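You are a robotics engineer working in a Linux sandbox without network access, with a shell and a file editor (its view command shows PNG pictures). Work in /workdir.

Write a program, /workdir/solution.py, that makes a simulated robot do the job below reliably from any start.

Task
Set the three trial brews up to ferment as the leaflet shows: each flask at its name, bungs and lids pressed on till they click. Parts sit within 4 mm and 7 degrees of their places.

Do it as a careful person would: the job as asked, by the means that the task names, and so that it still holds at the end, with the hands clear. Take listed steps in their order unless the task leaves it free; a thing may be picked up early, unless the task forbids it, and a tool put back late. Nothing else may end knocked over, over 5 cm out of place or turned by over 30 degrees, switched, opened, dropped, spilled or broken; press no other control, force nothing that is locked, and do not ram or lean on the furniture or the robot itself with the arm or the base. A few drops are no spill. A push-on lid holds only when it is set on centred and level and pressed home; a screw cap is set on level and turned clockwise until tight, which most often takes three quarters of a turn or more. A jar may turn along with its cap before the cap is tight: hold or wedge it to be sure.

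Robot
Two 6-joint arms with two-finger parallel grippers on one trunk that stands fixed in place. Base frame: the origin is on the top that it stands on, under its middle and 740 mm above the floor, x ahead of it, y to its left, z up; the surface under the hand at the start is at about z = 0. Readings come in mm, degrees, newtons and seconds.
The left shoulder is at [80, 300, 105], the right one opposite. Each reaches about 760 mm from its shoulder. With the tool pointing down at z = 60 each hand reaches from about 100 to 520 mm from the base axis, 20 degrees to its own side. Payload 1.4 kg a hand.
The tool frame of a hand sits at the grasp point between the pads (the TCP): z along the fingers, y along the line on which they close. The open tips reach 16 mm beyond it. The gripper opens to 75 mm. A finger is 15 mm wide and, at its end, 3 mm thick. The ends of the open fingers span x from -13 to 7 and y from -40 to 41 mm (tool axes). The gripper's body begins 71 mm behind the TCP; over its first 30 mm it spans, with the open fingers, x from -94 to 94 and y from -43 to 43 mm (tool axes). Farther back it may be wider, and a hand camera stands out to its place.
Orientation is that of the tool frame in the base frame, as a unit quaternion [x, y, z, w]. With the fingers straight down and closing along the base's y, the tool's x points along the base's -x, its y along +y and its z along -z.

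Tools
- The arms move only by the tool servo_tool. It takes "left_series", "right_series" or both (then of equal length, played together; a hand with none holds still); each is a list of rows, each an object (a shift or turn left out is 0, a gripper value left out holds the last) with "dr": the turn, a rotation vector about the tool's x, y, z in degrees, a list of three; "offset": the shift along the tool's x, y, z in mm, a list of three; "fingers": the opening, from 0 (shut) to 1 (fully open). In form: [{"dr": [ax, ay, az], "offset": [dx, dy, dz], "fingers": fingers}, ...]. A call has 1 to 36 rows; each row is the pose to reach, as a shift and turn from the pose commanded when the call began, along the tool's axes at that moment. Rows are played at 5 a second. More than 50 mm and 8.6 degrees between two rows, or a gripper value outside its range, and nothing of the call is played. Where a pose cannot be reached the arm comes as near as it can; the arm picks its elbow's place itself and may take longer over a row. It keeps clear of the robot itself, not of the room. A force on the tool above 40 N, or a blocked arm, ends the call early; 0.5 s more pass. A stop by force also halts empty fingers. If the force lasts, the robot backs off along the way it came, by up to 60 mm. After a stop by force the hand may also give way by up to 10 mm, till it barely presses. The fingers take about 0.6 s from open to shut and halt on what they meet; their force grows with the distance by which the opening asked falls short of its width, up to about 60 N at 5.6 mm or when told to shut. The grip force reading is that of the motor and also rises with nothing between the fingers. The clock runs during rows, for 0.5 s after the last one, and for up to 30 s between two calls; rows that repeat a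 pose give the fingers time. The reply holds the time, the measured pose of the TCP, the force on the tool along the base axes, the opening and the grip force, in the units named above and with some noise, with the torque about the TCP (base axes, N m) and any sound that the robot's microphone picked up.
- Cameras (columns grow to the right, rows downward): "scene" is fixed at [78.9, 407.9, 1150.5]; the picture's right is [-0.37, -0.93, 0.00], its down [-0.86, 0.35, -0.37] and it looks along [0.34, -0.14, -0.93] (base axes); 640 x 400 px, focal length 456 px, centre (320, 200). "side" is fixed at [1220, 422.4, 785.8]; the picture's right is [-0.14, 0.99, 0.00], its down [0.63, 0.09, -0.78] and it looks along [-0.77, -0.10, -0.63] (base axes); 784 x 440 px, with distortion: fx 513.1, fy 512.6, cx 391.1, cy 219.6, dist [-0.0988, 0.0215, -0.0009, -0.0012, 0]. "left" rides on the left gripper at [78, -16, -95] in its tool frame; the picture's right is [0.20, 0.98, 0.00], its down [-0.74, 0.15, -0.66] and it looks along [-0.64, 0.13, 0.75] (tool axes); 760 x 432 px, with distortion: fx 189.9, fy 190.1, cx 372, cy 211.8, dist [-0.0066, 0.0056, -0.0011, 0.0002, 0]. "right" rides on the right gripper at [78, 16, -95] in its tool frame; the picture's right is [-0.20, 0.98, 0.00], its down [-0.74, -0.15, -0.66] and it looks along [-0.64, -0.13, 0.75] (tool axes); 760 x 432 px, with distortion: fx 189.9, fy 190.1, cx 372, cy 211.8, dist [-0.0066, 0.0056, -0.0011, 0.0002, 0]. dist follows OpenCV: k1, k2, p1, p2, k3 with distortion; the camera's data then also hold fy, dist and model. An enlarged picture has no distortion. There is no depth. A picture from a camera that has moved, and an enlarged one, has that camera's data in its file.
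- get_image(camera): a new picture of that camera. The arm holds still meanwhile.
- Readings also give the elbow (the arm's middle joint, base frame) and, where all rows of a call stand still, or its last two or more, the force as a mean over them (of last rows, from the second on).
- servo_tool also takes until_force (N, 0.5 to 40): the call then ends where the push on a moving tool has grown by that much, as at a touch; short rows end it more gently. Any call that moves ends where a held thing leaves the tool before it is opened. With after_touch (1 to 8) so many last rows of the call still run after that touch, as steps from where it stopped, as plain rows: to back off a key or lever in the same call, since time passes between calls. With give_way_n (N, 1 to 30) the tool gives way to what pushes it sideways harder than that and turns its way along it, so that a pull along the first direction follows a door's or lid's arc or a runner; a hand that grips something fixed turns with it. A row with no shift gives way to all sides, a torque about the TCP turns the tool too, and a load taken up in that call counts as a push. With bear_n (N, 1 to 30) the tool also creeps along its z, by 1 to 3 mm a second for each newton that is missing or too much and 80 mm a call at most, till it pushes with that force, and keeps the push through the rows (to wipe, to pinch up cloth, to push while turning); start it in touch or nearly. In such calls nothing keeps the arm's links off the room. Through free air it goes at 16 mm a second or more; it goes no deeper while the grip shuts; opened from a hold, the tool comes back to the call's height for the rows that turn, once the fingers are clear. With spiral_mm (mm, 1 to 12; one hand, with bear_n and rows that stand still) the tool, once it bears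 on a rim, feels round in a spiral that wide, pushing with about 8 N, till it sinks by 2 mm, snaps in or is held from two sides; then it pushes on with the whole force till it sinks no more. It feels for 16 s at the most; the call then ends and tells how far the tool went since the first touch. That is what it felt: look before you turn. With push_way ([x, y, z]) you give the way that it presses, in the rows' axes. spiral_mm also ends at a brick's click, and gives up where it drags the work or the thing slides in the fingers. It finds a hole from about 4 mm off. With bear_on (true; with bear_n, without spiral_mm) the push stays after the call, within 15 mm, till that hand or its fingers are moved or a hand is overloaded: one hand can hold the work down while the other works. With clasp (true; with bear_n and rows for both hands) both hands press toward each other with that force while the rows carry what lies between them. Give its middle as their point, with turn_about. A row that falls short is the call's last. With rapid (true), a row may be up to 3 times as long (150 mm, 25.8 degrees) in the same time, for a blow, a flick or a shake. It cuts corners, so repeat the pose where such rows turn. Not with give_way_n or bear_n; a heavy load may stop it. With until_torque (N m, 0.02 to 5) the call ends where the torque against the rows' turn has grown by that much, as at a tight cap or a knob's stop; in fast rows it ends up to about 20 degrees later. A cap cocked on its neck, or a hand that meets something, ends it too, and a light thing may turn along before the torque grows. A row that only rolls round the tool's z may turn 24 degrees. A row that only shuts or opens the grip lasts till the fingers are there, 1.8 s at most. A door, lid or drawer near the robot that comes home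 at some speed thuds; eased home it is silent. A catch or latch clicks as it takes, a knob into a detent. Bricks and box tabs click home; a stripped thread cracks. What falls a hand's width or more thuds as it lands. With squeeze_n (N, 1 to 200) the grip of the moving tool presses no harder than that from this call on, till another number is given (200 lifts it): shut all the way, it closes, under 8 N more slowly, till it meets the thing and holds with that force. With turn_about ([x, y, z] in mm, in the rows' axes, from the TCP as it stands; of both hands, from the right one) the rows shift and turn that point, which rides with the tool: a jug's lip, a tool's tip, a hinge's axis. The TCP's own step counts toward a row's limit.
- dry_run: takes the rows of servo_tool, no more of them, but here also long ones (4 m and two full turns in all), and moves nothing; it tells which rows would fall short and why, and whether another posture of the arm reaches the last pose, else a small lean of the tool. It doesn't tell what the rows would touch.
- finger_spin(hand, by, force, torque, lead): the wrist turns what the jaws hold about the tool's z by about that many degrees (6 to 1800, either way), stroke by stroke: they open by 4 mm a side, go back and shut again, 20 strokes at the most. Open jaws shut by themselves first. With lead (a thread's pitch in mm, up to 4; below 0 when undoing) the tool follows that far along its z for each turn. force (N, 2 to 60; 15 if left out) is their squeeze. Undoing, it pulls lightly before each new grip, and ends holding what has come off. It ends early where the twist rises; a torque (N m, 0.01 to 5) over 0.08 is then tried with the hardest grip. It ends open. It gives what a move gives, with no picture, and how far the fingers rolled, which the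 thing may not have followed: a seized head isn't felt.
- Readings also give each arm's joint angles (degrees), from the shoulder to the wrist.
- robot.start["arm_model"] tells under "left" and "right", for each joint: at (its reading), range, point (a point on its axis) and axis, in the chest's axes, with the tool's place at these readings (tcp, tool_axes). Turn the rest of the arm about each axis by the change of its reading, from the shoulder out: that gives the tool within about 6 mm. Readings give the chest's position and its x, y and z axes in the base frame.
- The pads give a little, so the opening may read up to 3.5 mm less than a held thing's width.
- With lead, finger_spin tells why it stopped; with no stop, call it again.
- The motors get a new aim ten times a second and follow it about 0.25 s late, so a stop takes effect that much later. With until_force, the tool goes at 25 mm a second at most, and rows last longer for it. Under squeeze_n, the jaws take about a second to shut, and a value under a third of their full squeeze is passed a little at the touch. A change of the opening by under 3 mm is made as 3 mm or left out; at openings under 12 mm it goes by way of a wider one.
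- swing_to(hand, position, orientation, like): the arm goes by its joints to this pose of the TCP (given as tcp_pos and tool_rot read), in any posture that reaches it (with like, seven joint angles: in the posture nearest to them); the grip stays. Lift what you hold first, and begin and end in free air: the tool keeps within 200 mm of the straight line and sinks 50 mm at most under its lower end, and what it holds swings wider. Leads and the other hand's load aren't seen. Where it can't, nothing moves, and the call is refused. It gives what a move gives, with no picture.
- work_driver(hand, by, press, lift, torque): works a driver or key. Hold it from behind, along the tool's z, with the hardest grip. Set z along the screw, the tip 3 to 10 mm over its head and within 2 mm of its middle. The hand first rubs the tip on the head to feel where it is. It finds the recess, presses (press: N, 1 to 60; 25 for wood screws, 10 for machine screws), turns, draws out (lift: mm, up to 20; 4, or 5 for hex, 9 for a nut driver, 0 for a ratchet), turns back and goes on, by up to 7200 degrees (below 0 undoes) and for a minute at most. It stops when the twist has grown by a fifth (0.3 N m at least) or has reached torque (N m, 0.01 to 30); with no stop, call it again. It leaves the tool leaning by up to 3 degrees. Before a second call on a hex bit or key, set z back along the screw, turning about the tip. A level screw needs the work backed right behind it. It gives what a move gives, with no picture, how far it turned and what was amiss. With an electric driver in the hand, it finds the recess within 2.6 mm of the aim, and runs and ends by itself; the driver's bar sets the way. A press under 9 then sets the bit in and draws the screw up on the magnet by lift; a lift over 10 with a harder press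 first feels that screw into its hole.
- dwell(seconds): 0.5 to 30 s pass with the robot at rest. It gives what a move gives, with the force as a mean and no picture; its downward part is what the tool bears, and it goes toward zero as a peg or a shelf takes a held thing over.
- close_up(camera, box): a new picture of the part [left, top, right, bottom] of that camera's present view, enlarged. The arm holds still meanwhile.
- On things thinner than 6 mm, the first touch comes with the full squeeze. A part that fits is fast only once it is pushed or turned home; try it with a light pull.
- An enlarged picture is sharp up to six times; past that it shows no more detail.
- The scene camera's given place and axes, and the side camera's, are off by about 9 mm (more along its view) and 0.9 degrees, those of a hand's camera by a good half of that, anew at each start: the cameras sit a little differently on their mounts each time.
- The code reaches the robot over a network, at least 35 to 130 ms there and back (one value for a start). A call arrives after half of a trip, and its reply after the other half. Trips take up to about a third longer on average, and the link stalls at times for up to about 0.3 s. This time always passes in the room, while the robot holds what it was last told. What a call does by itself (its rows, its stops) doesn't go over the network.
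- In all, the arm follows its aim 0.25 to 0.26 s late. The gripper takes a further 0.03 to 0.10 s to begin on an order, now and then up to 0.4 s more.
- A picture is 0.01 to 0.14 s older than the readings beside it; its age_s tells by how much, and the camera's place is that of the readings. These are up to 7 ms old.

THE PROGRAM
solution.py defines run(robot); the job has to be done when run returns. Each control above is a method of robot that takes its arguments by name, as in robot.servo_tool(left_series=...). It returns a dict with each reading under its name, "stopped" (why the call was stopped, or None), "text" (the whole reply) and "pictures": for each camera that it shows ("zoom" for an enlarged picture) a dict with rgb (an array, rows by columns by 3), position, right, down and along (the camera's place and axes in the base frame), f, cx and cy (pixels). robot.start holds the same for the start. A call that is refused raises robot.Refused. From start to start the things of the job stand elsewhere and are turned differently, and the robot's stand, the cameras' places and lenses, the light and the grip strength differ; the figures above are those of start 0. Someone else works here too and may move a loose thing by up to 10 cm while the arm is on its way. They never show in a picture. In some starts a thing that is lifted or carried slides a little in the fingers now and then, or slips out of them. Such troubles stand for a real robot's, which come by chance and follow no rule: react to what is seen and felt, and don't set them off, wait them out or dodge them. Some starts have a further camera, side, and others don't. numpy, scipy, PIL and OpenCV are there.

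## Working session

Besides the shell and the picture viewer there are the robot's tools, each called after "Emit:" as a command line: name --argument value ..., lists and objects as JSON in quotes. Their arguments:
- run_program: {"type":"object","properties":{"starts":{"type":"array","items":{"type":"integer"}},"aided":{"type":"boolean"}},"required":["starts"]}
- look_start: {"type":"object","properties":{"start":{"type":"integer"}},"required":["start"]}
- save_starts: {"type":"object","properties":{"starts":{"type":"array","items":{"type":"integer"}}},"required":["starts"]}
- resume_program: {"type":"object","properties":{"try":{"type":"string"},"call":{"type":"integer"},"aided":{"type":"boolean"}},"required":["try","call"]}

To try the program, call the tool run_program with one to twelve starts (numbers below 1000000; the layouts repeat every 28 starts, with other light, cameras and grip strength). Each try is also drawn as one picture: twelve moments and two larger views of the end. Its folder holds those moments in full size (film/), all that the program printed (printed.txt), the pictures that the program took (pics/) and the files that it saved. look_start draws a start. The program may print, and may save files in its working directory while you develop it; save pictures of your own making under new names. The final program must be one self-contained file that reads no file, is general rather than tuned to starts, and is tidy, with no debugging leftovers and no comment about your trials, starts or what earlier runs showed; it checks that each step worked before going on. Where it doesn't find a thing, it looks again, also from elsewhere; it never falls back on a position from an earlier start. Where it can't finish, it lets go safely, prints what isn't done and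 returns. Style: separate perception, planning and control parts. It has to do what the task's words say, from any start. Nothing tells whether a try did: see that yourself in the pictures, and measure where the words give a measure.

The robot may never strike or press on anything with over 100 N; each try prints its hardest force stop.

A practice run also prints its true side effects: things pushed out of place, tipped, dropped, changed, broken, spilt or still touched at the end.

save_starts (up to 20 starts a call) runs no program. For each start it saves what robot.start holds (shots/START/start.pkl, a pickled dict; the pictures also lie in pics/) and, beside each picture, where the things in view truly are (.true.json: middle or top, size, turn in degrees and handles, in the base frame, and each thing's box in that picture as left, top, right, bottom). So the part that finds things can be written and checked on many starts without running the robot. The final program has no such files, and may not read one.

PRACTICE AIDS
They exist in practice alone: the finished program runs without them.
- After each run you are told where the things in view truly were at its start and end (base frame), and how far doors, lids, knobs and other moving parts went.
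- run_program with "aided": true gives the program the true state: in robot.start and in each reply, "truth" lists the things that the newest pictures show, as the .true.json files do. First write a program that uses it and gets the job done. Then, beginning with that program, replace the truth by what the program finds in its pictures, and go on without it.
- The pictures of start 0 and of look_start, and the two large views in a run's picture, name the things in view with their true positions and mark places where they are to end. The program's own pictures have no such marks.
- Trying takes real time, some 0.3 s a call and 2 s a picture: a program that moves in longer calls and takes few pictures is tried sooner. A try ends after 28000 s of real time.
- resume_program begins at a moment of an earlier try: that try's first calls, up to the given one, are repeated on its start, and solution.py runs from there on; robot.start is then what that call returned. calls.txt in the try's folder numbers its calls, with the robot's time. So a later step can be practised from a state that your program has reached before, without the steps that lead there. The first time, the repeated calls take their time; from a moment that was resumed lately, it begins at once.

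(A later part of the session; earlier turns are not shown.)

```bash
cd /workdir; cat src/k_task.py src/h_grips.py
```

```text
# ======================================================================================
# TASK
# ======================================================================================

AIRLOCKED = ("plum", "cider")
# The leaflet's steps in their order. Each is a list of (kind of thing, brew that it is for), in any order.
LEAFLET = [[(name, name) for name in VESSELS[::-1]],
           [("bung", name) for name in BREWS[::-1]],
           *([(kind, name) for name in AIRLOCKED] for kind in ("cup", "float", "lid")),
           [("tube", "ginger")]]
LOOKOUT = np.array([0, -20, -10, -12, 0, 0]) * DEG
# Bearings of the left and the right arm, counted outwards, for looking past them and with them.
BEARINGS = np.array([(70, -30), (-30, 30), (25, 0), (110, 70)]) * DEG
PARKED = 70 * DEG


class Job:
    TRIES = 6

    def __init__(self, robot):
        self.link, self.world = Link(robot), World()
        arms = [Arm(self.link, self.world, side) for side in self.world.hands]
        self.eyes = Eyes(self.link, self.world)
        self.finder, self.planner = Finder(self.eyes), Planner(self.world)
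        self.handlers = {arm.hand: Handler(arm, self.finder, self.planner) for arm in arms}
        self.placed = {}

    # ---------------------------------------------------------------- finding

    def wake(self):
        """Raises the arms over everything that may stand on the bench, and sets the cameras up."""
        for camera in self.eyes.fixed:
            self.eyes.balance_colours(camera, self.eyes.take(camera))
        for hand, handler in self.handlers.items():
            handler.arm.synchronise()
            handler.arm.open(OPEN)
            handler.arm.back_off(max(225 - hand.home[2], 10) * UP, 0.4)
            handler.arm.follow_postures(np.linspace(hand.posture, LOOKOUT + hand.posture * np.eye(6)[0], 20), 0.6)
            self.eyes.balance_colours(handler.camera, self.eyes.take(handler.camera))
            self.eyes.find_fingers(handler.camera)

    def lookouts(self):
        """Yields with the arms turned one way after another."""
        for bearings in BEARINGS:
            for handler, bearing in zip(self.handlers.values(), bearings):
                with contextlib.suppress(Failure):
                    handler.park(bearing)
            yield

    def survey(self):
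        """Finds all things: from overhead where they show plainly, and else with any camera and in any part."""
        def search(cameras, least_view):
            for camera in cameras:
                if self.finder.missing():
                    self.finder.search(camera, least_view)
            self.world.fence = Fence(self.world)

        search([self.eyes.overhead], 0.8)
        for count, _ in enumerate(self.lookouts(), 1):
            search([self.eyes.overhead], 0.8 - 0.1 * count)
            for handler in self.handlers.values():
                self.eyes.look_round(handler.camera, self.eyes.take(handler.camera))
            if count >= 3 and not self.finder.missing():
                return
        self.finder.doubt_holder()
        for _ in self.lookouts():
            search(self.eyes.cameras.values(), 0.3)
            if not self.finder.missing():
                return
        raise Failure("not found: " + ", ".join(self.finder.missing()))

    def find(self, thing):
        """Finds a thing that has left its place, along with what it stands on or by itself."""
        for _ in itertools.chain([None], self.lookouts()):
            for camera in self.eyes.cameras.values():
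                if thing.parent and self.finder.find_again(thing.root, camera) and self.eyes.look(camera, [thing]):
                    return
                if self.finder.find_again(thing, camera):
                    return
        raise Failure(f"the {thing.kind} can't be found")

    # ---------------------------------------------------------------- placing

    def seat(self, kind, name):
        if kind in VESSELS:
            return well_seat(self.world.one("stand"), name)
        if kind == "bung":
            return bung_seat(self.placed[name, name])
        if kind == "cup":
            return cup_seat(self.placed["bung", name])
        if kind == "tube":
            return TubeSeat(self.placed["bung", name], self.placed["water", "water"])
        return (float_seat if kind == "float" else lid_seat)(self.placed["cup", name])

    def spare(self, kind, name):
        """The things that can fill a target: the one that is in it but not fast, or else those in no target."""
        spare = [thing for thing in self.world.all(kind) if thing not in self.placed.values()]
        return ([thing for thing in spare if thing.parent is self.seat(kind, name).base]
                or [thing for thing in spare if thing.root.kind != "stand"])

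    def choose(self, targets):
        """A target and a transfer to it; else a transfer that brings a thing nearer, and no target."""
        for target in targets:
            transfer = self.planner.direct(self.spare(*target), self.seat(*target))
            if transfer:
                return target, transfer
        for target in targets:
            for thing in self.spare(*target):
                transfer = self.planner.ferry(thing, self.seat(*target))
                if transfer:
                    return None, transfer
        raise Failure(f"no arm can bring the {targets[0][0]} to its place")

    def place(self, targets):
        """Fills one of the targets, or gets nearer to that."""
        target, transfer = self.choose(targets)
        handler = self.handlers[transfer.hand]
        for other in self.handlers.values():
            if other is not handler:
                other.park(PARKED)
        self.insist(handler, lambda: handler.load or handler.take(transfer.thing, transfer.grip))
        self.insist(handler, lambda: handler.put(transfer.seat))
        if target and handler.clicked:
            self.placed[target] = transfer.thing
        handler.confirm(transfer.thing, transfer.seat)
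        if target:
            self.check_float(handler, transfer.thing)
            self.placed[target] = transfer.thing

    def insist(self, handler, action):
        """Does something, and again after a failure as long as the hand keeps its hold."""
        for _ in range(2):
            try:
                return action()
            except Failure as failure:
                if handler.load is None or not handler.has_hold():
                    raise
                self.recover(failure)
        return action()

    def check_float(self, handler, thing):
        """A float is hidden in its cup, but for a look from above."""
        if thing.kind == "float":
            for bearing in BEARINGS[:, 0]:
                with contextlib.suppress(Failure):
                    handler.park(bearing)
                seen = self.eyes.sees_float(self.eyes.overhead, thing.parent)
                if seen:
                    return
                if seen is not None and self.finder.find_again(thing, self.eyes.overhead):
                    raise Failure("the float has fallen beside its cup")

    def recover(self, failure):
        lost = [failure.thing] if isinstance(failure, Lost) else []
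        for handler in self.handlers.values():
            lost.append(handler.notice_drop())
            handler.withdraw()
        for thing in dict.fromkeys(lost):
            if thing is not None and not thing.held:
                self.find(thing)

    def step(self, targets):
        """Does one step of the leaflet."""
        trouble = None
        for _ in range(self.TRIES + len(targets)):
            try:
                if trouble:
                    self.recover(trouble)
                for handler in self.handlers.values():
                    handler.put_aside()
                self.place([target for target in targets if target not in self.placed])
                trouble, self.world.berth = None, 0.0
            except Failure as failure:
                trouble = failure
            if all(target in self.placed for target in targets):
                return
        raise trouble or Failure("too many tries")

    def work(self):
        if not self.world.things:
            self.wake()
            self.survey()
        for targets in LEAFLET:
            if any(target not in self.placed for target in targets):
                self.step(targets)

    def leave(self):
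        """Lets go of what is held, and takes the hands clear."""
        for handler in self.handlers.values():
            for action in (handler.notice_drop, handler.put_aside, handler.put_aside, handler.set_down,
                           lambda: handler.park(PARKED)):
                with contextlib.suppress(Failure):
                    action()

    def undone(self):
        return [f"{kind} ({name})" for targets in LEAFLET for kind, name in targets if (kind, name) not in self.placed]


def run(robot):
    job = Job(robot)
    try:
        job.work()
    except Failure as failure:
        print(f"Stopped, because {failure}. Not in place: {', '.join(job.undone())}.")
    finally:
        job.leave()
# ======================================================================================
# PLANNING: where things go, and how they are gripped on the way there
# ======================================================================================

HEADINGS = np.arange(48) * 7.5 * DEG


class Hold:
    """How a round thing is held. Its tools are poses in the thing's axes; those of a row differ only
    by a turn about the thing's axis, so the thing can be taken with one and left with another."""

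    def __init__(self, point, depth, pitches, width, squeeze, setbacks=(), weight=0.0):
        """point: the place on the thing that is gripped; depth: how far it lies beyond the TCP; pitches: the
        least and the most lean of the tool in degrees; setbacks: how far a level tool may stay back
        where room or reach are short; squeeze and weight: in N."""
        self.point, self.depth, self.pitches = np.array(point), depth, range(pitches[0], pitches[1] + 1, 5)
        self.width, self.opening, self.squeeze = width, min(width + 26, OPEN), squeeze
        self.setbacks, self.weight = (0, *setbacks), weight

    def tools(self):
        rotations = tool_rotation(HEADINGS, np.array(self.pitches)[:, None] * DEG)
        return np.concatenate([frame(self.point - rotations[..., 2] * (self.depth + setback * (1 - UP)), rotations)
                               for setback in self.setbacks])

    def shallowness(self, tools):
        return np.maximum(np.linalg.norm(tools[..., :3, 3] - self.point, axis=-1) - self.depth, 0)

    def tools_like(self, tool):
        return upright((0, 0, 0), HEADINGS)[None] @ tool


class TubeHold(Hold):
    """The tube is held across its level part, where it can't swing round."""

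    def tools(self):
        angles = itertools.product((0, 180), self.pitches, range(-75, 76, 5))
        rotations = tool_rotation(*(np.array(list(angles)).T * DEG))
        return frame(self.point - self.depth * rotations[..., 2], rotations)[:, None]

    def tools_like(self, tool):
        return tool[None, None]


HOLDS = {
    **{name: Hold(143 * UP, 0, (15, 100), 36, 50, setbacks=(5, 10), weight=5.6) for name in BREWS},
    "water": Hold(108 * UP, 0, (15, 100), 52, 40, setbacks=(6,), weight=2.0),
    "bung": Hold(30.5 * UP, 6, (-40, 75), 38, 45),
    "cup": Hold(62 * UP, 0, (15, 100), 34, 20),
    "float": Hold(28 * UP, 6, (-40, 75), 21, 20, setbacks=(4, 8)),
    "lid": Hold(14.5 * UP, 6, (-40, 75), 42.6, 35),
    "tube": TubeHold((TUBE_SPAN / 2, 0, 161), 4, (-15, 60), 9.6, 35),
}


class Seat:
    """A place for a thing, in the axes of its base (None is the bench). Heights count from that place."""

    def __init__(self, base, position, yaw=0.0, mouth=0.0, rest=0.0, press=0.0, sure=0.0, play=3.0, leeway=0.0, shove=0.0):
        """mouth: the height at which the thing begins to go in; rest: the height down to which it is carried;
        press: about the force in N at which it clicks; sure: the share of that from which a thing that looks
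        to be down truly is; play: how far it can sit off centre; leeway: how much worse than well it may be
        aimed; shove: how far along x it is pushed once it is in."""
        self.base, self.local = base, upright(position, yaw)
        self.bases = [base] if base else []
        self.tips = np.zeros((1, 3))          # the points of the thing that have to meet an opening
        self.mouth, self.rest, self.press, self.sure = mouth, rest, press, sure
        self.play, self.leeway, self.shove = play, leeway, shove
        self.inside = mouth - 3.0
        self.drop = 0.0 if press else rest
        self.hover = mouth + (18.0 if base else 30.0)

    @property
    def pose(self):
        return self.local if self.base is None else self.base.pose @ self.local

    def aimed(self, shift):
        """The same seat, moved by a shift in the base's axes."""
        seat = copy.copy(self)
        seat.local = shifted(self.local, shift if self.base is None else shift @ self.base.pose[:3, :3])
        return seat

    def course(self, height):
        """Where the thing is carried at a height."""
        return np.array([np.interp(height, (3, 11), (self.shove, 0)), 0, height])

    def offsets(self, thing):
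        """Where the thing's tips are, counted from where they are to be."""
        return apply(inverse(self.pose) @ thing.pose, self.tips) - self.tips

    def height(self, thing):
        return self.offsets(thing)[0, 2]

    def holds(self, thing):
        """Whether the thing sits here, as nearly as a camera can tell."""
        x, y, z = self.offsets(thing)[0]
        return np.hypot(x, y) < self.play + 3.5 and abs(z) < 3 and tilt_of(thing.pose) < 6 * DEG


class TubeSeat(Seat):
    """The tube's long leg goes into the jar's lid, and then its short leg into a bung."""

    COLLAR = np.array([TUBE_SPAN, 0, 116])

    def __init__(self, bung, jar):
        super().__init__(bung, (0, 0, bung.shape.height), mouth=64, play=0.5, leeway=0.9)
        self.jar, self.bases, self.inside = jar, [bung, jar], 17.0
        self.tips = np.array([(TUBE_SPAN, 0, 96), (0, 0, 0)])

    @property
    def pose(self):
        mouth = super().pose[:3, 3]
        x, y, _ = mouth - apply(self.jar.pose, self.jar.shape.height * UP)
        return upright(mouth, np.arctan2(y, x)) @ frame(-self.COLLAR)

    def course(self, height):
        hole = apply(inverse(self.pose) @ self.jar.pose, self.jar.shape.height * UP)
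        return np.array([np.interp(height, (28, 50), (0, 0.7 * hole[0])), 0, height])


def well_seat(stand, name):
    """The tube hangs straightest with its two vessels as far apart as their wells allow."""
    return Seat(stand, WELLS[name], mouth=STAND_TOP - WELLS[name][2], play=2.0, leeway=0.4,
                shove={"water": 3.0, "ginger": -2.0}.get(name, 0))


def bung_seat(flask):
    return Seat(flask, (0, 0, 139), mouth=16, rest=12, press=28, play=0.5, leeway=0.1)


def cup_seat(bung):
    return Seat(bung, (0, 0, 6), mouth=22, play=0.4, leeway=0.5)


def float_seat(cup):
    return Seat(cup, FLOAT_SEAT, mouth=49, rest=37, leeway=0.6)


def lid_seat(cup):
    return Seat(cup, (0, 0, 76), mouth=8, rest=1, press=21, sure=1.1, play=0.5, leeway=0.2)


def bench_seat(position):
    return Seat(None, position, play=10, leeway=3)


def holder_seat(holder):
    """From up here a thing can be taken with the hand leaning farther, which makes the arm reach farther."""
    return Seat(holder, (-40, 0, 32), play=10, leeway=2)


def present_seat(thing):
    """Where a thing stands now: on the bench, or as deep in something as its kind goes."""
    if thing.parent is None:
        return bench_seat(thing.local[:3, 3])
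    return Seat(thing.parent, thing.local[:3, 3], yaw_of(thing.local), mouth=65 if thing.kind == "tube" else 22,
                leeway=0.4)


class Grip:
    """A pose of the tool in a thing's axes, its heading in the base's, and the shift from there to free air."""

    def __init__(self, thing, tool, heading, away):
        self.thing, self.tool, self.heading, self.away = thing, tool, heading, away

    def at(self, place, twist=0.0):
        """The tool's pose with the thing at some place. How a round thing is turned doesn't count."""
        tool = inverse(self.thing.local) if self.thing.held else self.tool
        turned = 0 if self.thing.kind == "tube" else self.heading + twist - tool_angles(place @ tool)[0]
        return place @ upright((0, 0, 0), turned) @ tool

    def over(self, seat, height, twist=0.0):
        return self.at(seat.pose @ frame(seat.course(height)), twist)


class GripTable:
    """Grips of one hand on a thing at some pose, scored from 0 to 1; below 0 where they can't be had."""

    LEAST_GAP, LEAST_ROOM = 5.0, 2.5 * DEG

    def __init__(self, world, hand, thing, tools, pose, rise, close=(), push=0.0):
        """rise: how far the thing must go straight up from there; close: what the fingertips may come up
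        to; push: the force with which the thing is pressed down."""
        hold, poses = HOLDS[thing.kind], pose @ tools
        heading, pitch, bank = tool_angles(poses)
        self.tools, self.heading, self.pitch = tools, heading, pitch
        x, y, _ = pose[:3, 3] - hand.kinematics.base
        standing = Clearance(world, hand, hold.opening, {thing: pose}, (thing, *close), alone=True)
        lifted = Clearance(world, hand, hold.width, {thing: None}, close, alone=True)
        facing = np.abs(wrap(heading - np.arctan2(y, x))) < 135 * DEG
        merit = self._merit(lifted, shifted(poses, (rise + 6) * UP), facing)
        merit = np.minimum(merit, self._merit(standing, poses, merit >= 0, push))
        plane = turn(2, heading) @ turn(0, bank)
        aways = np.array([-46 * poses[..., :3, 2], plane @ (-5, 0, 45), plane @ (-55, 0, 8)])
        merits = np.array([self._merit(standing, shifted(poses, away), merit >= 0) - 0.02 * k
                           for k, away in enumerate(aways[:1] if thing.kind == "tube" else aways)])
        self.away = np.take_along_axis(aways, merits.argmax(0)[None, ..., None], 0)[0]
        merit = np.minimum(merit, merits.max(0))
        swing, roll = np.abs(np.nan_to_num(hand.posture_for(poses)[..., 4:])).transpose(2, 0, 1)
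        lean = np.copysign(np.arccos(np.clip(-poses[..., 2, 2], -1, 1)), pitch)
        strain = 0.17 * swing + 0.11 * roll + 0.35 * np.abs(lean - 35 * DEG) + 0.07 * hold.shallowness(tools)
        self.score = np.where(merit >= 0, (0.2 + 0.8 * merit) * np.exp(-strain), -1)

    def _merit(self, clearance, poses, wanted, push=0.0):
        merit = np.full(wanted.shape, -1.0)
        gaps, room = clearance.judge(poses[wanted], push)
        merit[wanted] = np.minimum(np.minimum((gaps - self.LEAST_GAP) / 15, (room - self.LEAST_ROOM) / (7 * DEG)), 1)
        return merit

    def best(self, thing, row=0, steps=0):
        """The best grip of a row, or the one that is so many steps round from it."""
        index = row, (self.score[row].argmax() + steps) % self.score.shape[1]
        return Grip(thing, self.tools[index], self.heading[index], self.away[index])

    def _steps_to(self, tool):
        return np.abs(wrap(self.heading[0] - tool_angles(tool)[0])).argmin() - self.score[0].argmax()

    def nearest(self, thing, tool):
        """The grip of the first row that is most like a pose of the tool."""
        return self.best(thing, steps=self._steps_to(tool))

    def span(self, thing, tool):
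        """Two grips three steps apart, with free ones between them, round a pose of the tool."""
        steps = self._steps_to(tool)
        scores = np.roll(self.score[0], 3 - steps - self.score[0].argmax())
        first = steps - 3 + np.argmax([scores[k:k + 4].min() for k in range(4)])
        return [self.best(thing, steps=first), self.best(thing, steps=first + 3)]

    def sweep(self, thing):
        """Grips that turn a held thing from the best one through a quarter turn, as far as there is room."""
        free = np.roll(self.score[0], -self.score[0].argmax()) >= 0
        left, right = (np.argmin(np.r_[side[:9], False]) // 3 for side in (free[1:], free[:0:-1]))
        left = min(left, max(1, 3 - right))
        steps = [*range(left + 1), *range(left - 1, -min(right, 3 - left) - 1, -1)]
        return [self.best(thing, steps=3 * step) for step in steps]


class Transfer:
    """The best grip for one hand to take a thing, such that it can also set it on a seat."""

    def __init__(self, hand, thing, seat, taking, leaving):
        self.hand, self.thing, self.seat = hand, thing, seat
        worse, better = np.sort([taking.score.max(1), leaving.score.max(1)], axis=0)
        scores = worse + 0.2 * worse.clip(0) * better
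        self.score, self.grip = scores.max(), taking.best(thing, scores.argmax())


class Planner:
    """Chooses hands and grips, and resting places for a change of grip."""

    GOOD = 0.35
    REACH = 380.0          # from an arm's foot to where it works best

    def __init__(self, world):
        self.world = world

    def taking(self, hand, thing, seat=None):
        pose, seat = (thing.pose, present_seat(thing)) if seat is None else (seat.pose, seat)
        return GripTable(self.world, hand, thing, HOLDS[thing.kind].tools(), pose, seat.hover, seat.bases)

    def leaving(self, hand, thing, seat):
        hold = HOLDS[thing.kind]
        tools = hold.tools_like(inverse(thing.local)) if thing.parent is hand else hold.tools()
        table = GripTable(self.world, hand, thing, tools, shifted(seat.pose, seat.drop * UP), seat.hover - seat.drop,
                          seat.bases[:1], seat.press)
        if seat.mouth and thing.kind != "tube" and not thing.held:
            table.score[table.pitch < 12 * DEG] = -1          # the thing would hide its opening from the camera
        return table

    def direct(self, things, seat):
        """The best transfer of any of these like things to a seat; None if there is none."""
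        transfers = []
        for hand in self.world.hands.values():
            leaving = self.leaving(hand, things[0], seat)
            if leaving.score.max() >= 0:
                transfers += [Transfer(hand, thing, seat, self.taking(hand, thing), leaving) for thing in things]
            if any(transfer.score > self.GOOD for transfer in transfers):
                break
        return max((t for t in transfers if t.score >= 0), key=lambda transfer: transfer.score, default=None)

    def bench_seats(self, thing, hands):
        """Free places on the bench for a thing, those first that suit these hands best."""
        if thing.kind in ("cup", "tube"):
            return []
        spots = np.array(list(itertools.product(range(100, 750, 45), range(-450, 750, 45), [2.0])))
        hulls = MAST + [hull for hand in self.world.hands.values() for hull in keep_out(hand.kinematics)]
        hulls += [hull for other in self.world.things if not other.held for hull in other.hulls()]
        gaps = np.min([hull.distance(spots) for hull in hulls], axis=0) - np.abs(thing.shape.corners[:, :2]).max()
        strain = np.max([np.abs(np.linalg.norm(spots - hand.kinematics.base, axis=1) - self.REACH)
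                         for hand in hands], axis=0) + 2 * np.maximum(70 - gaps, 0)
        free = self.world.fence.on_bench(spots) & (gaps > 25)
        return [bench_seat((*spots[k, :2], 0)) for k in np.argsort(strain) if free[k]]

    def ferry(self, thing, seat):
        """The best transfer to a resting place from which the thing can go on to its seat."""
        hands, best, best_score = self.world.hands.values(), None, 0.0
        takings = {hand: self.taking(hand, thing) for hand in hands}
        leavings = {hand: self.leaving(hand, thing, seat) for hand in hands}
        for giver, taker in itertools.product(hands, hands):
            if takings[giver].score.max() < 0 or leavings[taker].score.max() < 0:
                continue
            raised = [holder_seat(self.world.one("holder"))] * (thing.kind in ("float", "lid") and not thing.parent)
            for via in self.bench_seats(thing, (giver, taker))[:12] + raised:
                first = Transfer(giver, thing, via, takings[giver], self.leaving(giver, thing, via))
                if first.score > best_score:
                    second = Transfer(taker, thing, seat, self.taking(taker, thing, via), leavings[taker])
                    if min(first.score, second.score) > best_score:
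                        best, best_score = first, min(first.score, second.score)
                if best_score > self.GOOD:
                    return best
        return best
```

```bash
cd /workdir; cat src/a_base.py src/g_plan.py
```

```text
"""Sets up the three trial brews as the leaflet shows.

Parts of this file:
  MODEL       frames, the arm's kinematics and the shapes of the things
  PERCEPTION  finding things in pictures, and a filter that calibrates arm and cameras from them
  PLANNING    grips and collision-free ways
  CONTROL     moving the soft arm exactly, and pressing with it
  TASK        the leaflet's steps, each checked before the next

Lengths are in mm and angles in radians, unless a name says otherwise.
"""
import contextlib
import copy
import itertools
import re

import cv2
import numpy as np
from scipy.ndimage import gaussian_filter1d
from scipy.sparse.csgraph import dijkstra
from scipy.spatial import ConvexHull, KDTree
from scipy.spatial.transform import Rotation

DEG = np.pi / 180
UP = np.array([0.0, 0.0, 1.0])


class Failure(Exception):
    """A step that can't be done as things stand."""


class Link:
    """The robot, with its refusals turned into failures and a count of the clicks that it heard."""

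    def __init__(self, robot):
        self.robot, self.start, self.clicks = robot, robot.start, 0

    def call(self, control, **arguments):
        try:
            reply = getattr(self.robot, control)(**arguments)
        except self.robot.Refused as refusal:
            raise Failure(f"{control} was refused: {refusal}") from None
        self.clicks += bool(re.search("heard:.*(snap|click)", reply["text"]))
        return reply


# ======================================================================================
# MODEL: frames
# ======================================================================================

def unit(v):
    return v / np.maximum(np.linalg.norm(v, axis=-1, keepdims=True), 1e-9)


def wrap(angle):
    return (angle + np.pi) % (2 * np.pi) - np.pi


def turn(axis, angle):
    """Rotation matrices about x, y or z (axis 0, 1, 2), for any shape of angle."""
    c, s = np.cos(angle), np.sin(angle)
    i, j = (axis + 1) % 3, (axis + 2) % 3
    out = np.zeros(np.shape(angle) + (3, 3))
    out[..., axis, axis] = 1
    out[..., i, i] = out[..., j, j] = c
    out[..., j, i] = s
    out[..., i, j] = -s
    return out


def frame(position=(0, 0, 0), rotation=np.eye(3)):
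    out = np.zeros(np.broadcast_shapes(np.shape(position)[:-1], rotation.shape[:-2]) + (4, 4))
    out[..., :3, :3], out[..., :3, 3], out[..., 3, 3] = rotation, position, 1
    return out


def upright(position, yaw=0.0):
    return frame(position, turn(2, yaw))


def inverse(pose):
    return frame(-pose[:3, :3].T @ pose[:3, 3], pose[:3, :3].T)


def apply(pose, points):
    return np.asarray(points, float) @ pose[:3, :3].T + pose[:3, 3]


def shifted(pose, shift):
    return frame(pose[..., :3, 3] + shift, pose[..., :3, :3])


def twist_to_frame(twist):
    return frame(twist[:3], cv2.Rodrigues(np.array(twist[3:], float))[0])


def frame_to_twist(pose):
    return np.r_[pose[:3, 3], Rotation.from_matrix(pose[:3, :3]).as_rotvec()]


def yaw_of(pose):
    return np.arctan2(pose[1, 0], pose[0, 0])


def tilt_of(pose):
    return np.arccos(np.clip(pose[2, 2], -1, 1))


def cross_matrix(v):
    return np.array([[0, -v[2], v[1]], [v[2], 0, -v[0]], [-v[1], v[0], 0]])


def adjoint(pose):
    """Carries a small twist from the axes of pose into those of its parent."""
    out = np.zeros((6, 6))
    out[:3, :3] = out[3:, 3:] = pose[:3, :3]
    out[:3, 3:] = cross_matrix(pose[:3, 3]) @ pose[:3, :3]
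    return out


# ======================================================================================
# MODEL: the arm
# ======================================================================================

TOOL_DOWN = np.diag([-1.0, 1.0, -1.0])


def tool_rotation(heading, pitch, bank=0.0):
    """A tool that leans from straight down by pitch towards heading, its closing line off level by bank."""
    return turn(2, heading) @ turn(0, bank) @ turn(1, -np.asarray(pitch)) @ TOOL_DOWN


def tool_angles(tool):
    """Heading, pitch and bank, for any batch of tool poses."""
    return (np.arctan2(-tool[..., 0, 1], tool[..., 1, 1]), np.arctan2(-tool[..., 2, 0], -tool[..., 2, 2]),
            np.arcsin(np.clip(tool[..., 2, 1], -1, 1)))


class Kinematics:
    """One arm. Joints are counted from the posture with the upper arm up and the tool down."""

    AXES = (2, 1, 1, 1, 0, 2)
    LINKS = np.array([[20, 0, 105], [0, 0, 264], [245, 0, 60], [0, 0, -74], [0, 0, 0], [-44, 0, -166.3]])
    MASSES = ((1, (0, 0, 132), 1.47), (2, (122, 0, 54), 0.98), (3, (0, 0, -50), 0.47),
              (4, (0, 0, -10), 0.4), (5, (0, 0, -70), 0.7))
    STIFFNESS = np.array([80.0, 80, 80, 10, 10, 10])                 # N m per radian
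    # How far a moving joint stops short: without load, and for each N m of its motor.
    FRICTION = np.array([[0.25, 0.12, 0.1, 0.1, 0.32, 0.4], [0.05, 0.067, 0.065, 0.28, 0.28, 0.28]]) * DEG

    def __init__(self, side):
        self.side = side
        self.sign = 1 if side == "left" else -1
        self.base = np.array([60.0, 300 * self.sign, 0])
        self.low = np.array([-160.5 - 12.5 * self.sign, -88, -88, -178, -88, -118]) * DEG
        self.high = np.array([160.5 - 12.5 * self.sign, 118, 85, -2, 88, 118]) * DEG

    def from_reading(self, angles):
        a, s = angles, self.sign
        return np.array([-s * a[0], a[1], a[3] - 90, a[4] - 90, s * (a[5] - 90), s * a[6]]) * DEG

    def to_reading(self, q):
        q, s = np.degrees(q).tolist(), self.sign
        return [-s * q[0], q[1], 0.0, q[2] + 90, q[3] + 90, s * q[4] + 90, s * q[5]]

    def links(self, q):
        """Origins and rotations of the six links, and the TCP, for any batch of postures."""
        q = np.asarray(q, float)
        origin, rotation = np.broadcast_to(self.base, q.shape[:-1] + (3,)), np.eye(3)
        origins, rotations = [], []
        for j, axis in enumerate(self.AXES):
            rotation = rotation @ turn(axis, q[..., j])
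            origins.append(origin)
            rotations.append(rotation)
            origin = origin + rotation @ self.LINKS[j]
        return np.stack(origins, -2), np.stack(rotations, -3), origin

    def forward(self, q):
        _, rotations, tcp = self.links(q)
        return frame(tcp, rotations[..., 5, :, :] @ TOOL_DOWN)

    def jacobian(self, q):
        """The TCP's shift and turn in base axes for each joint."""
        origins, rotations, tcp = self.links(q)
        axes = rotations[np.arange(6), :, self.AXES]
        return np.vstack([np.cross(axes, tcp - origins).T, axes.T])

    def lag_for(self, q, force):
        """How far the motors must aim ahead for the TCP to exert a force."""
        return 1e-3 * self.jacobian(q)[:3].T @ force / self.STIFFNESS

    def friction(self, q, lag):
        return self.FRICTION[0] + self.FRICTION[1] * np.abs(self.STIFFNESS * lag - self.gravity_torque(q))

    def gravity_torque(self, q):
        origins, rotations, _ = self.links(q)
        axes = rotations[np.arange(6), :, self.AXES]
        torque = np.zeros(6)
        for link, centre, mass in self.MASSES:
            arms = origins[link] + rotations[link] @ centre - origins[:link + 1]
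            torque[:link + 1] -= 9.81e-3 * mass * (axes[:link + 1] * np.cross(arms, UP)).sum(1)
        return torque

    def inverse(self, pose):
        """Elbow-up postures for any batch of poses; NaN where the pose is too far."""
        flange = pose[..., :3, :3] @ TOOL_DOWN
        wrist = pose[..., :3, 3] - flange @ self.LINKS[5] - self.base
        bearing = np.arctan2(wrist[..., 1], wrist[..., 0])
        rest = turn(2, -bearing) @ flange
        pitch = np.arctan2(rest[..., 0, 2], rest[..., 2, 2])
        swing = np.arcsin(np.clip(-rest[..., 1, 2], -1, 1))
        roll = np.arctan2(rest[..., 1, 0], rest[..., 1, 1])
        upper, fore, drop = self.LINKS[1, 2], np.linalg.norm(self.LINKS[2]), -self.LINKS[3, 2]
        out = np.hypot(wrist[..., 0], wrist[..., 1]) - self.LINKS[0, 0] + drop * np.sin(pitch)
        height = wrist[..., 2] - self.LINKS[0, 2] + drop * np.cos(pitch)
        cosine = (out ** 2 + height ** 2 - upper ** 2 - fore ** 2) / (2 * upper * fore)
        bend = np.arccos(np.where(np.abs(cosine) <= 1, cosine, np.nan))
        shoulder = np.arctan2(out, height) - np.arctan2(fore * np.sin(bend), upper + fore * np.cos(bend))
        elbow = bend - np.arctan2(self.LINKS[2, 0], self.LINKS[2, 2])
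        return np.stack([bearing, shoulder, elbow, pitch - shoulder - elbow, swing, roll], -1)

    def room(self, q):
        """How far the nearest joint is from its limit, or the arm from full stretch; below 0 if beyond."""
        slack = (q[..., 2] + np.arctan2(self.LINKS[2, 0], self.LINKS[2, 2]) - 10 * DEG) / 2.5
        return np.nan_to_num(np.minimum(np.minimum(q - self.low, self.high - q).min(-1), slack), nan=-1.0)


# ======================================================================================
# PLANNING: clearance
# ======================================================================================

class Fence:
    """The area that the arms keep over: where things and robot stood at first, and some way round,
    but not behind the leaflet, where there may be a wall."""

    def __init__(self, world):
        feet = [hull.corners for hand in world.hands.values() for hull in foot_hulls(hand.kinematics)]
        things = [apply(thing.pose, thing.shape.corners) for thing in world.things]
        points = np.vstack(feet + things + [hand.home for hand in world.hands.values()])
        self.lines = lines = ConvexHull(points[:, :2]).equations
        allowance = 250.0
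        if world.all("leaflet") and world.all("stand"):
            across = world.one("leaflet").pose[:2, 1]
            back = across * np.sign(across @ (world.one("leaflet").pose[:2, 3] - world.one("stand").pose[:2, 3]))
            allowance = np.where(lines[:, :2] @ back > 0.85, 25.0, allowance)
        self.normals, self.offsets = lines[:, :2], lines[:, 2] - allowance

    def on_bench(self, points):
        """Whether there is surely bench under each point."""
        return (points[:, :2] @ self.lines[:, :2].T + self.lines[:, 2]).max(1) < -30

    def gaps(self, balls):
        return -((balls[..., :2] @ self.normals.T + self.offsets).max(-1) + balls[..., 3]).max(-1)


class Clearance:
    """How near an arm comes to everything else, for batches of tool poses."""

    FAR = 40.0
    FINGER_SKIN = [(s, hull.skin(14)) for s, hull in FINGER_HULLS]
    BODY_SKIN = GRIPPER_BODY.skin(28)

    def __init__(self, world, hand, opening, places=None, close=(), load=None, alone=False):
        """places: poses that some things are to be taken at (None: gone); close: things that the
        fingertips, like the table, may come up to; load: points of a held thing in tool axes;
        alone: whether the other arm will have made way."""
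        self.hand, self.fence, self.berth, places = hand, world.fence, world.berth, places or {}
        fingers = np.concatenate([points + (0, s * opening / 2, 0) for s, points in self.FINGER_SKIN])
        points = np.concatenate([fingers, self.BODY_SKIN] + ([] if load is None else [load]))
        self.tool = np.concatenate([np.c_[points, np.zeros(len(points))], camera_balls(hand.kinematics)])
        count = len(self.tool) + len(LINK_BALLS)
        self.sparse = np.r_[0:len(self.tool) - 6:6, len(self.tool) - 6:count]
        self.tips = np.zeros(count, bool)
        self.tips[:len(fingers)] = bool(close) & (fingers[:, 2] > -45)
        whole, tool_only = np.ones(count, bool), np.arange(count) < len(self.tool)
        self.things, self.guarded = [(hull, whole) for hull in MAST], [(hull, whole) for hull in MAST]
        for thing in world.things:
            pose = places.get(thing, thing.pose)
            if pose is not None and (thing in places or thing.parent is not hand):
                self.things += [(hull.moved(pose), ~(self.tips & (thing in close))) for hull in thing.shape.hulls]
        other = next(other for other in world.hands.values() if other is not hand)
        kept_out = whole.copy()
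        kept_out[:len(points)] = False
        kept_out[:len(fingers)] = (fingers[:, 0] > -26) & (np.abs(fingers[:, 2] + 33) < 34)
        for owner, exposed in ((hand, tool_only), (other, whole)):
            self.things += [(hull, exposed) for hull in foot_hulls(owner.kinematics)]
            self.guarded += [(hull, exposed & kept_out) for hull in keep_out(owner.kinematics)]
        self.other_links = link_balls(other.kinematics, other.read)[None, :1 if alone else None]
        if not alone:
            tool = Hull(np.concatenate([fingers, self.BODY_SKIN, camera_balls(other.kinematics)[:, :3]]))
            self.things.append((tool.moved(other.pose), whole))
            self.guarded.append((tool.moved(other.kinematics.forward(other.read)), whole))

    def _balls(self, poses, links):
        tool = self.tool[:, :3] @ poses[:, :3, :3].transpose(0, 2, 1) + poses[:, None, :3, 3]
        tool = np.concatenate([tool, np.broadcast_to(self.tool[:, 3:], tool.shape[:2] + (1,))], -1)
        return np.concatenate([tool, links], 1)

    def true_gaps(self, postures):
        """The least gap to things, bench and fence."""
        balls = self._balls(self.hand.misplacement @ self.hand.kinematics.forward(postures), self.hand.balls(postures))
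        gaps = [self._hull_gaps(balls, self.things), (balls[:, ~self.tips, 2] - balls[:, ~self.tips, 3]).min(1)]
        return np.min(gaps + ([self.fence.gaps(balls[:, self.sparse])] if self.fence else []), axis=0)

    def guarded_gaps(self, postures):
        """The least gap to what the robot itself keeps clear of; it goes by its readings."""
        kinematics, readings = self.hand.kinematics, postures - self.hand.errors[0]
        links = link_balls(kinematics, readings)
        balls = self._balls(kinematics.forward(readings), links)
        return np.min([self._hull_gaps(balls, self.guarded),
                       self._ball_gaps(balls[:, self.sparse[:-len(LINK_BALLS)]], links[:, :5]) - 10,
                       self._ball_gaps(balls[:, self.sparse], self.other_links) - 30], axis=0) - self.berth

    def _hull_gaps(self, balls, obstacles):
        centres, radii = np.ascontiguousarray(balls.transpose(2, 0, 1)[:3]), balls[0, :, 3]
        lows, highs = centres - radii - self.FAR, centres + radii + self.FAR
        lowest, highest, gaps = lows.min(2), highs.max(2), np.full(len(balls), self.FAR)
        for hull, exposed in obstacles:
            low, high = hull.corners.min(0)[:, None], hull.corners.max(0)[:, None]
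            poses = np.flatnonzero(((lowest < high) & (highest > low)).all(0))
            near = ((lows[:, poses] < high[..., None]) & (highs[:, poses] > low[..., None])).all(0) & exposed
            rows, columns = np.nonzero(near)
            np.minimum.at(gaps, poses[rows], hull.distance(balls[poses[rows], columns, :3]) - radii[columns])
        return gaps

    @staticmethod
    def _ball_gaps(some, others):
        apart = np.linalg.norm(some[:, :, None, :3] - others[:, None, :, :3], axis=-1)
        return (apart - some[:, :, None, 3] - others[:, None, :, 3]).min((1, 2))

    def judge(self, poses, push=0.0):
        """The gap and the joints' room at each pose; both are below 0 where it can't be reached.

        push: a downward force for which the motors must be able to aim ahead.
        """
        postures = self.hand.posture_for(poses)
        gaps, room = np.full(len(poses), -1.0), self.hand.room(postures)
        reached = np.flatnonzero(room > 0)
        for batch in (reached[k:k + 200] for k in range(0, len(reached), 200)):
            gaps[batch] = np.minimum(self.true_gaps(postures[batch]), self.guarded_gaps(postures[batch]))
            if push:
                aims = np.array([q + self.hand.kinematics.lag_for(q, -push * UP) for q in postures[batch]])
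                room[batch] = np.minimum(room[batch], self.hand.room(aims) + 2 * DEG)
                gaps[batch] = np.minimum(gaps[batch], self.guarded_gaps(aims))
        return gaps, room


# ======================================================================================
# PLANNING: ways through the air
# ======================================================================================

class Router:
    """Finds a way for a tool that stays about as level as it is at the way's ends.

    A stance is (bearing, radius, height, heading less bearing, pitch, bank), seen from the arm's foot.
    """

    SCALE = np.array([400.0, 1, 1, 220, 220, 220])
    GAP = 22.0

    def __init__(self, clearance, rng, sway):
        """sway: how far the pitch may stray on the way."""
        self.clearance, self.rng, self.sway = clearance, rng, sway
        self.foot = clearance.hand.kinematics.base

    def stance(self, pose):
        x, y, z = pose[:3, 3] - self.foot
        bearing, (heading, pitch, bank) = np.arctan2(y, x), tool_angles(pose)
        return np.array([bearing, np.hypot(x, y), z, wrap(heading - bearing), pitch, bank])

    def poses(self, stances):
        bearing, radius, height, swing, pitch, bank = stances.T
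        positions = np.c_[radius * np.cos(bearing), radius * np.sin(bearing), height] + self.foot
        return frame(positions, tool_rotation(bearing + swing, pitch, bank))

    def line(self, start, end, step):
        count = int(np.linalg.norm((end - start) * self.SCALE) / step) + 1
        return start + np.linspace(0, 1, count + 1)[:, None] * (end - start)

    def free(self, stances):
        """Near the way's ends, no more gap and room are asked for than the ends have."""
        gaps, room = self.clearance.judge(self.poses(stances))
        away = np.linalg.norm((stances[:, None] - self.ends) * self.SCALE, axis=-1)
        wanted_gap = np.minimum((self.end_gaps - 1.5 + 0.15 * away).min(1), self.gap)
        wanted_room = np.minimum((self.end_room - DEG + 0.02 * DEG * away).min(1), 3 * DEG)
        return (gaps >= wanted_gap) & (room >= wanted_room)

    def passable(self, start, end):
        return self.free(self.line(start, end, 14)).all()

    def way(self, start, end):
        """The corners of a free way between two poses, as stances."""
        self.ends = np.array([self.stance(start), self.stance(end)])
        self.end_gaps, self.end_room = self.clearance.judge(self.poses(self.ends))
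        for self.gap, count in ((self.GAP, 300), (self.GAP, 900), (0.5 * self.GAP, 1200)):
            if self.passable(*self.ends):
                return self.ends
            corners = self._search(np.vstack([self.ends, self._samples(count)]))
            if corners is not None:
                return self._straighten(corners)
        raise Failure("there is no free way for the arm")

    def _samples(self, count):
        share = np.clip(self.rng.uniform(-0.35, 1.35, (3 * count, 1)), 0, 1)
        scatter = self.rng.standard_normal((3 * count, 6)) * self.rng.uniform(0.1, 1, (3 * count, 1))
        stances = self.ends[0] + share * (self.ends[1] - self.ends[0]) + scatter * (0.35, 130, 0, 0.4, 0.35, 0)
        stances[:, 2] += np.abs(scatter[:, 2]) * 170
        stances[:, 4] = np.clip(stances[:, 4], self.ends[:, 4].min() - self.sway, self.ends[:, 4].max() + self.sway)
        stances = stances[self.clearance.hand.room(self.clearance.hand.posture_for(self.poses(stances))) > 0][:count]
        return stances[self.free(stances)]

    def _search(self, nodes):
        """The shortest and lowest way over a graph whose edges are tested only when they are wanted."""
        scaled = nodes * self.SCALE
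        lengths = np.linalg.norm(scaled[:, None] - scaled, axis=-1)
        linked = lengths <= np.sort(lengths, axis=1)[:, [min(14, len(nodes) - 1)]]
        linked[:2] |= lengths[:2] < 200
        costs = lengths * (1 + (nodes[:, None, 2] + nodes[:, 2]) / 600) * (linked | linked.T)
        passed = set()
        for _ in range(250):
            before = dijkstra(costs, indices=1, return_predecessors=True)[1]
            if before[0] < 0:
                return None
            route = [0]
            while route[-1] != 1:
                route.append(before[route[-1]])
            for a, b in itertools.pairwise(route):
                if (a, b) not in passed and not self.passable(nodes[a], nodes[b]):
                    costs[a, b] = costs[b, a] = 0
                    break
                passed.add((a, b))
            else:
                return nodes[route]
        return None

    def _straighten(self, corners):
        kept = [0]
        while kept[-1] < len(corners) - 1:
            kept.append(next(k for k in range(len(corners) - 1, kept[-1], -1)
                             if k == kept[-1] + 1 or self.passable(corners[kept[-1]], corners[k])))
        return corners[kept]
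```

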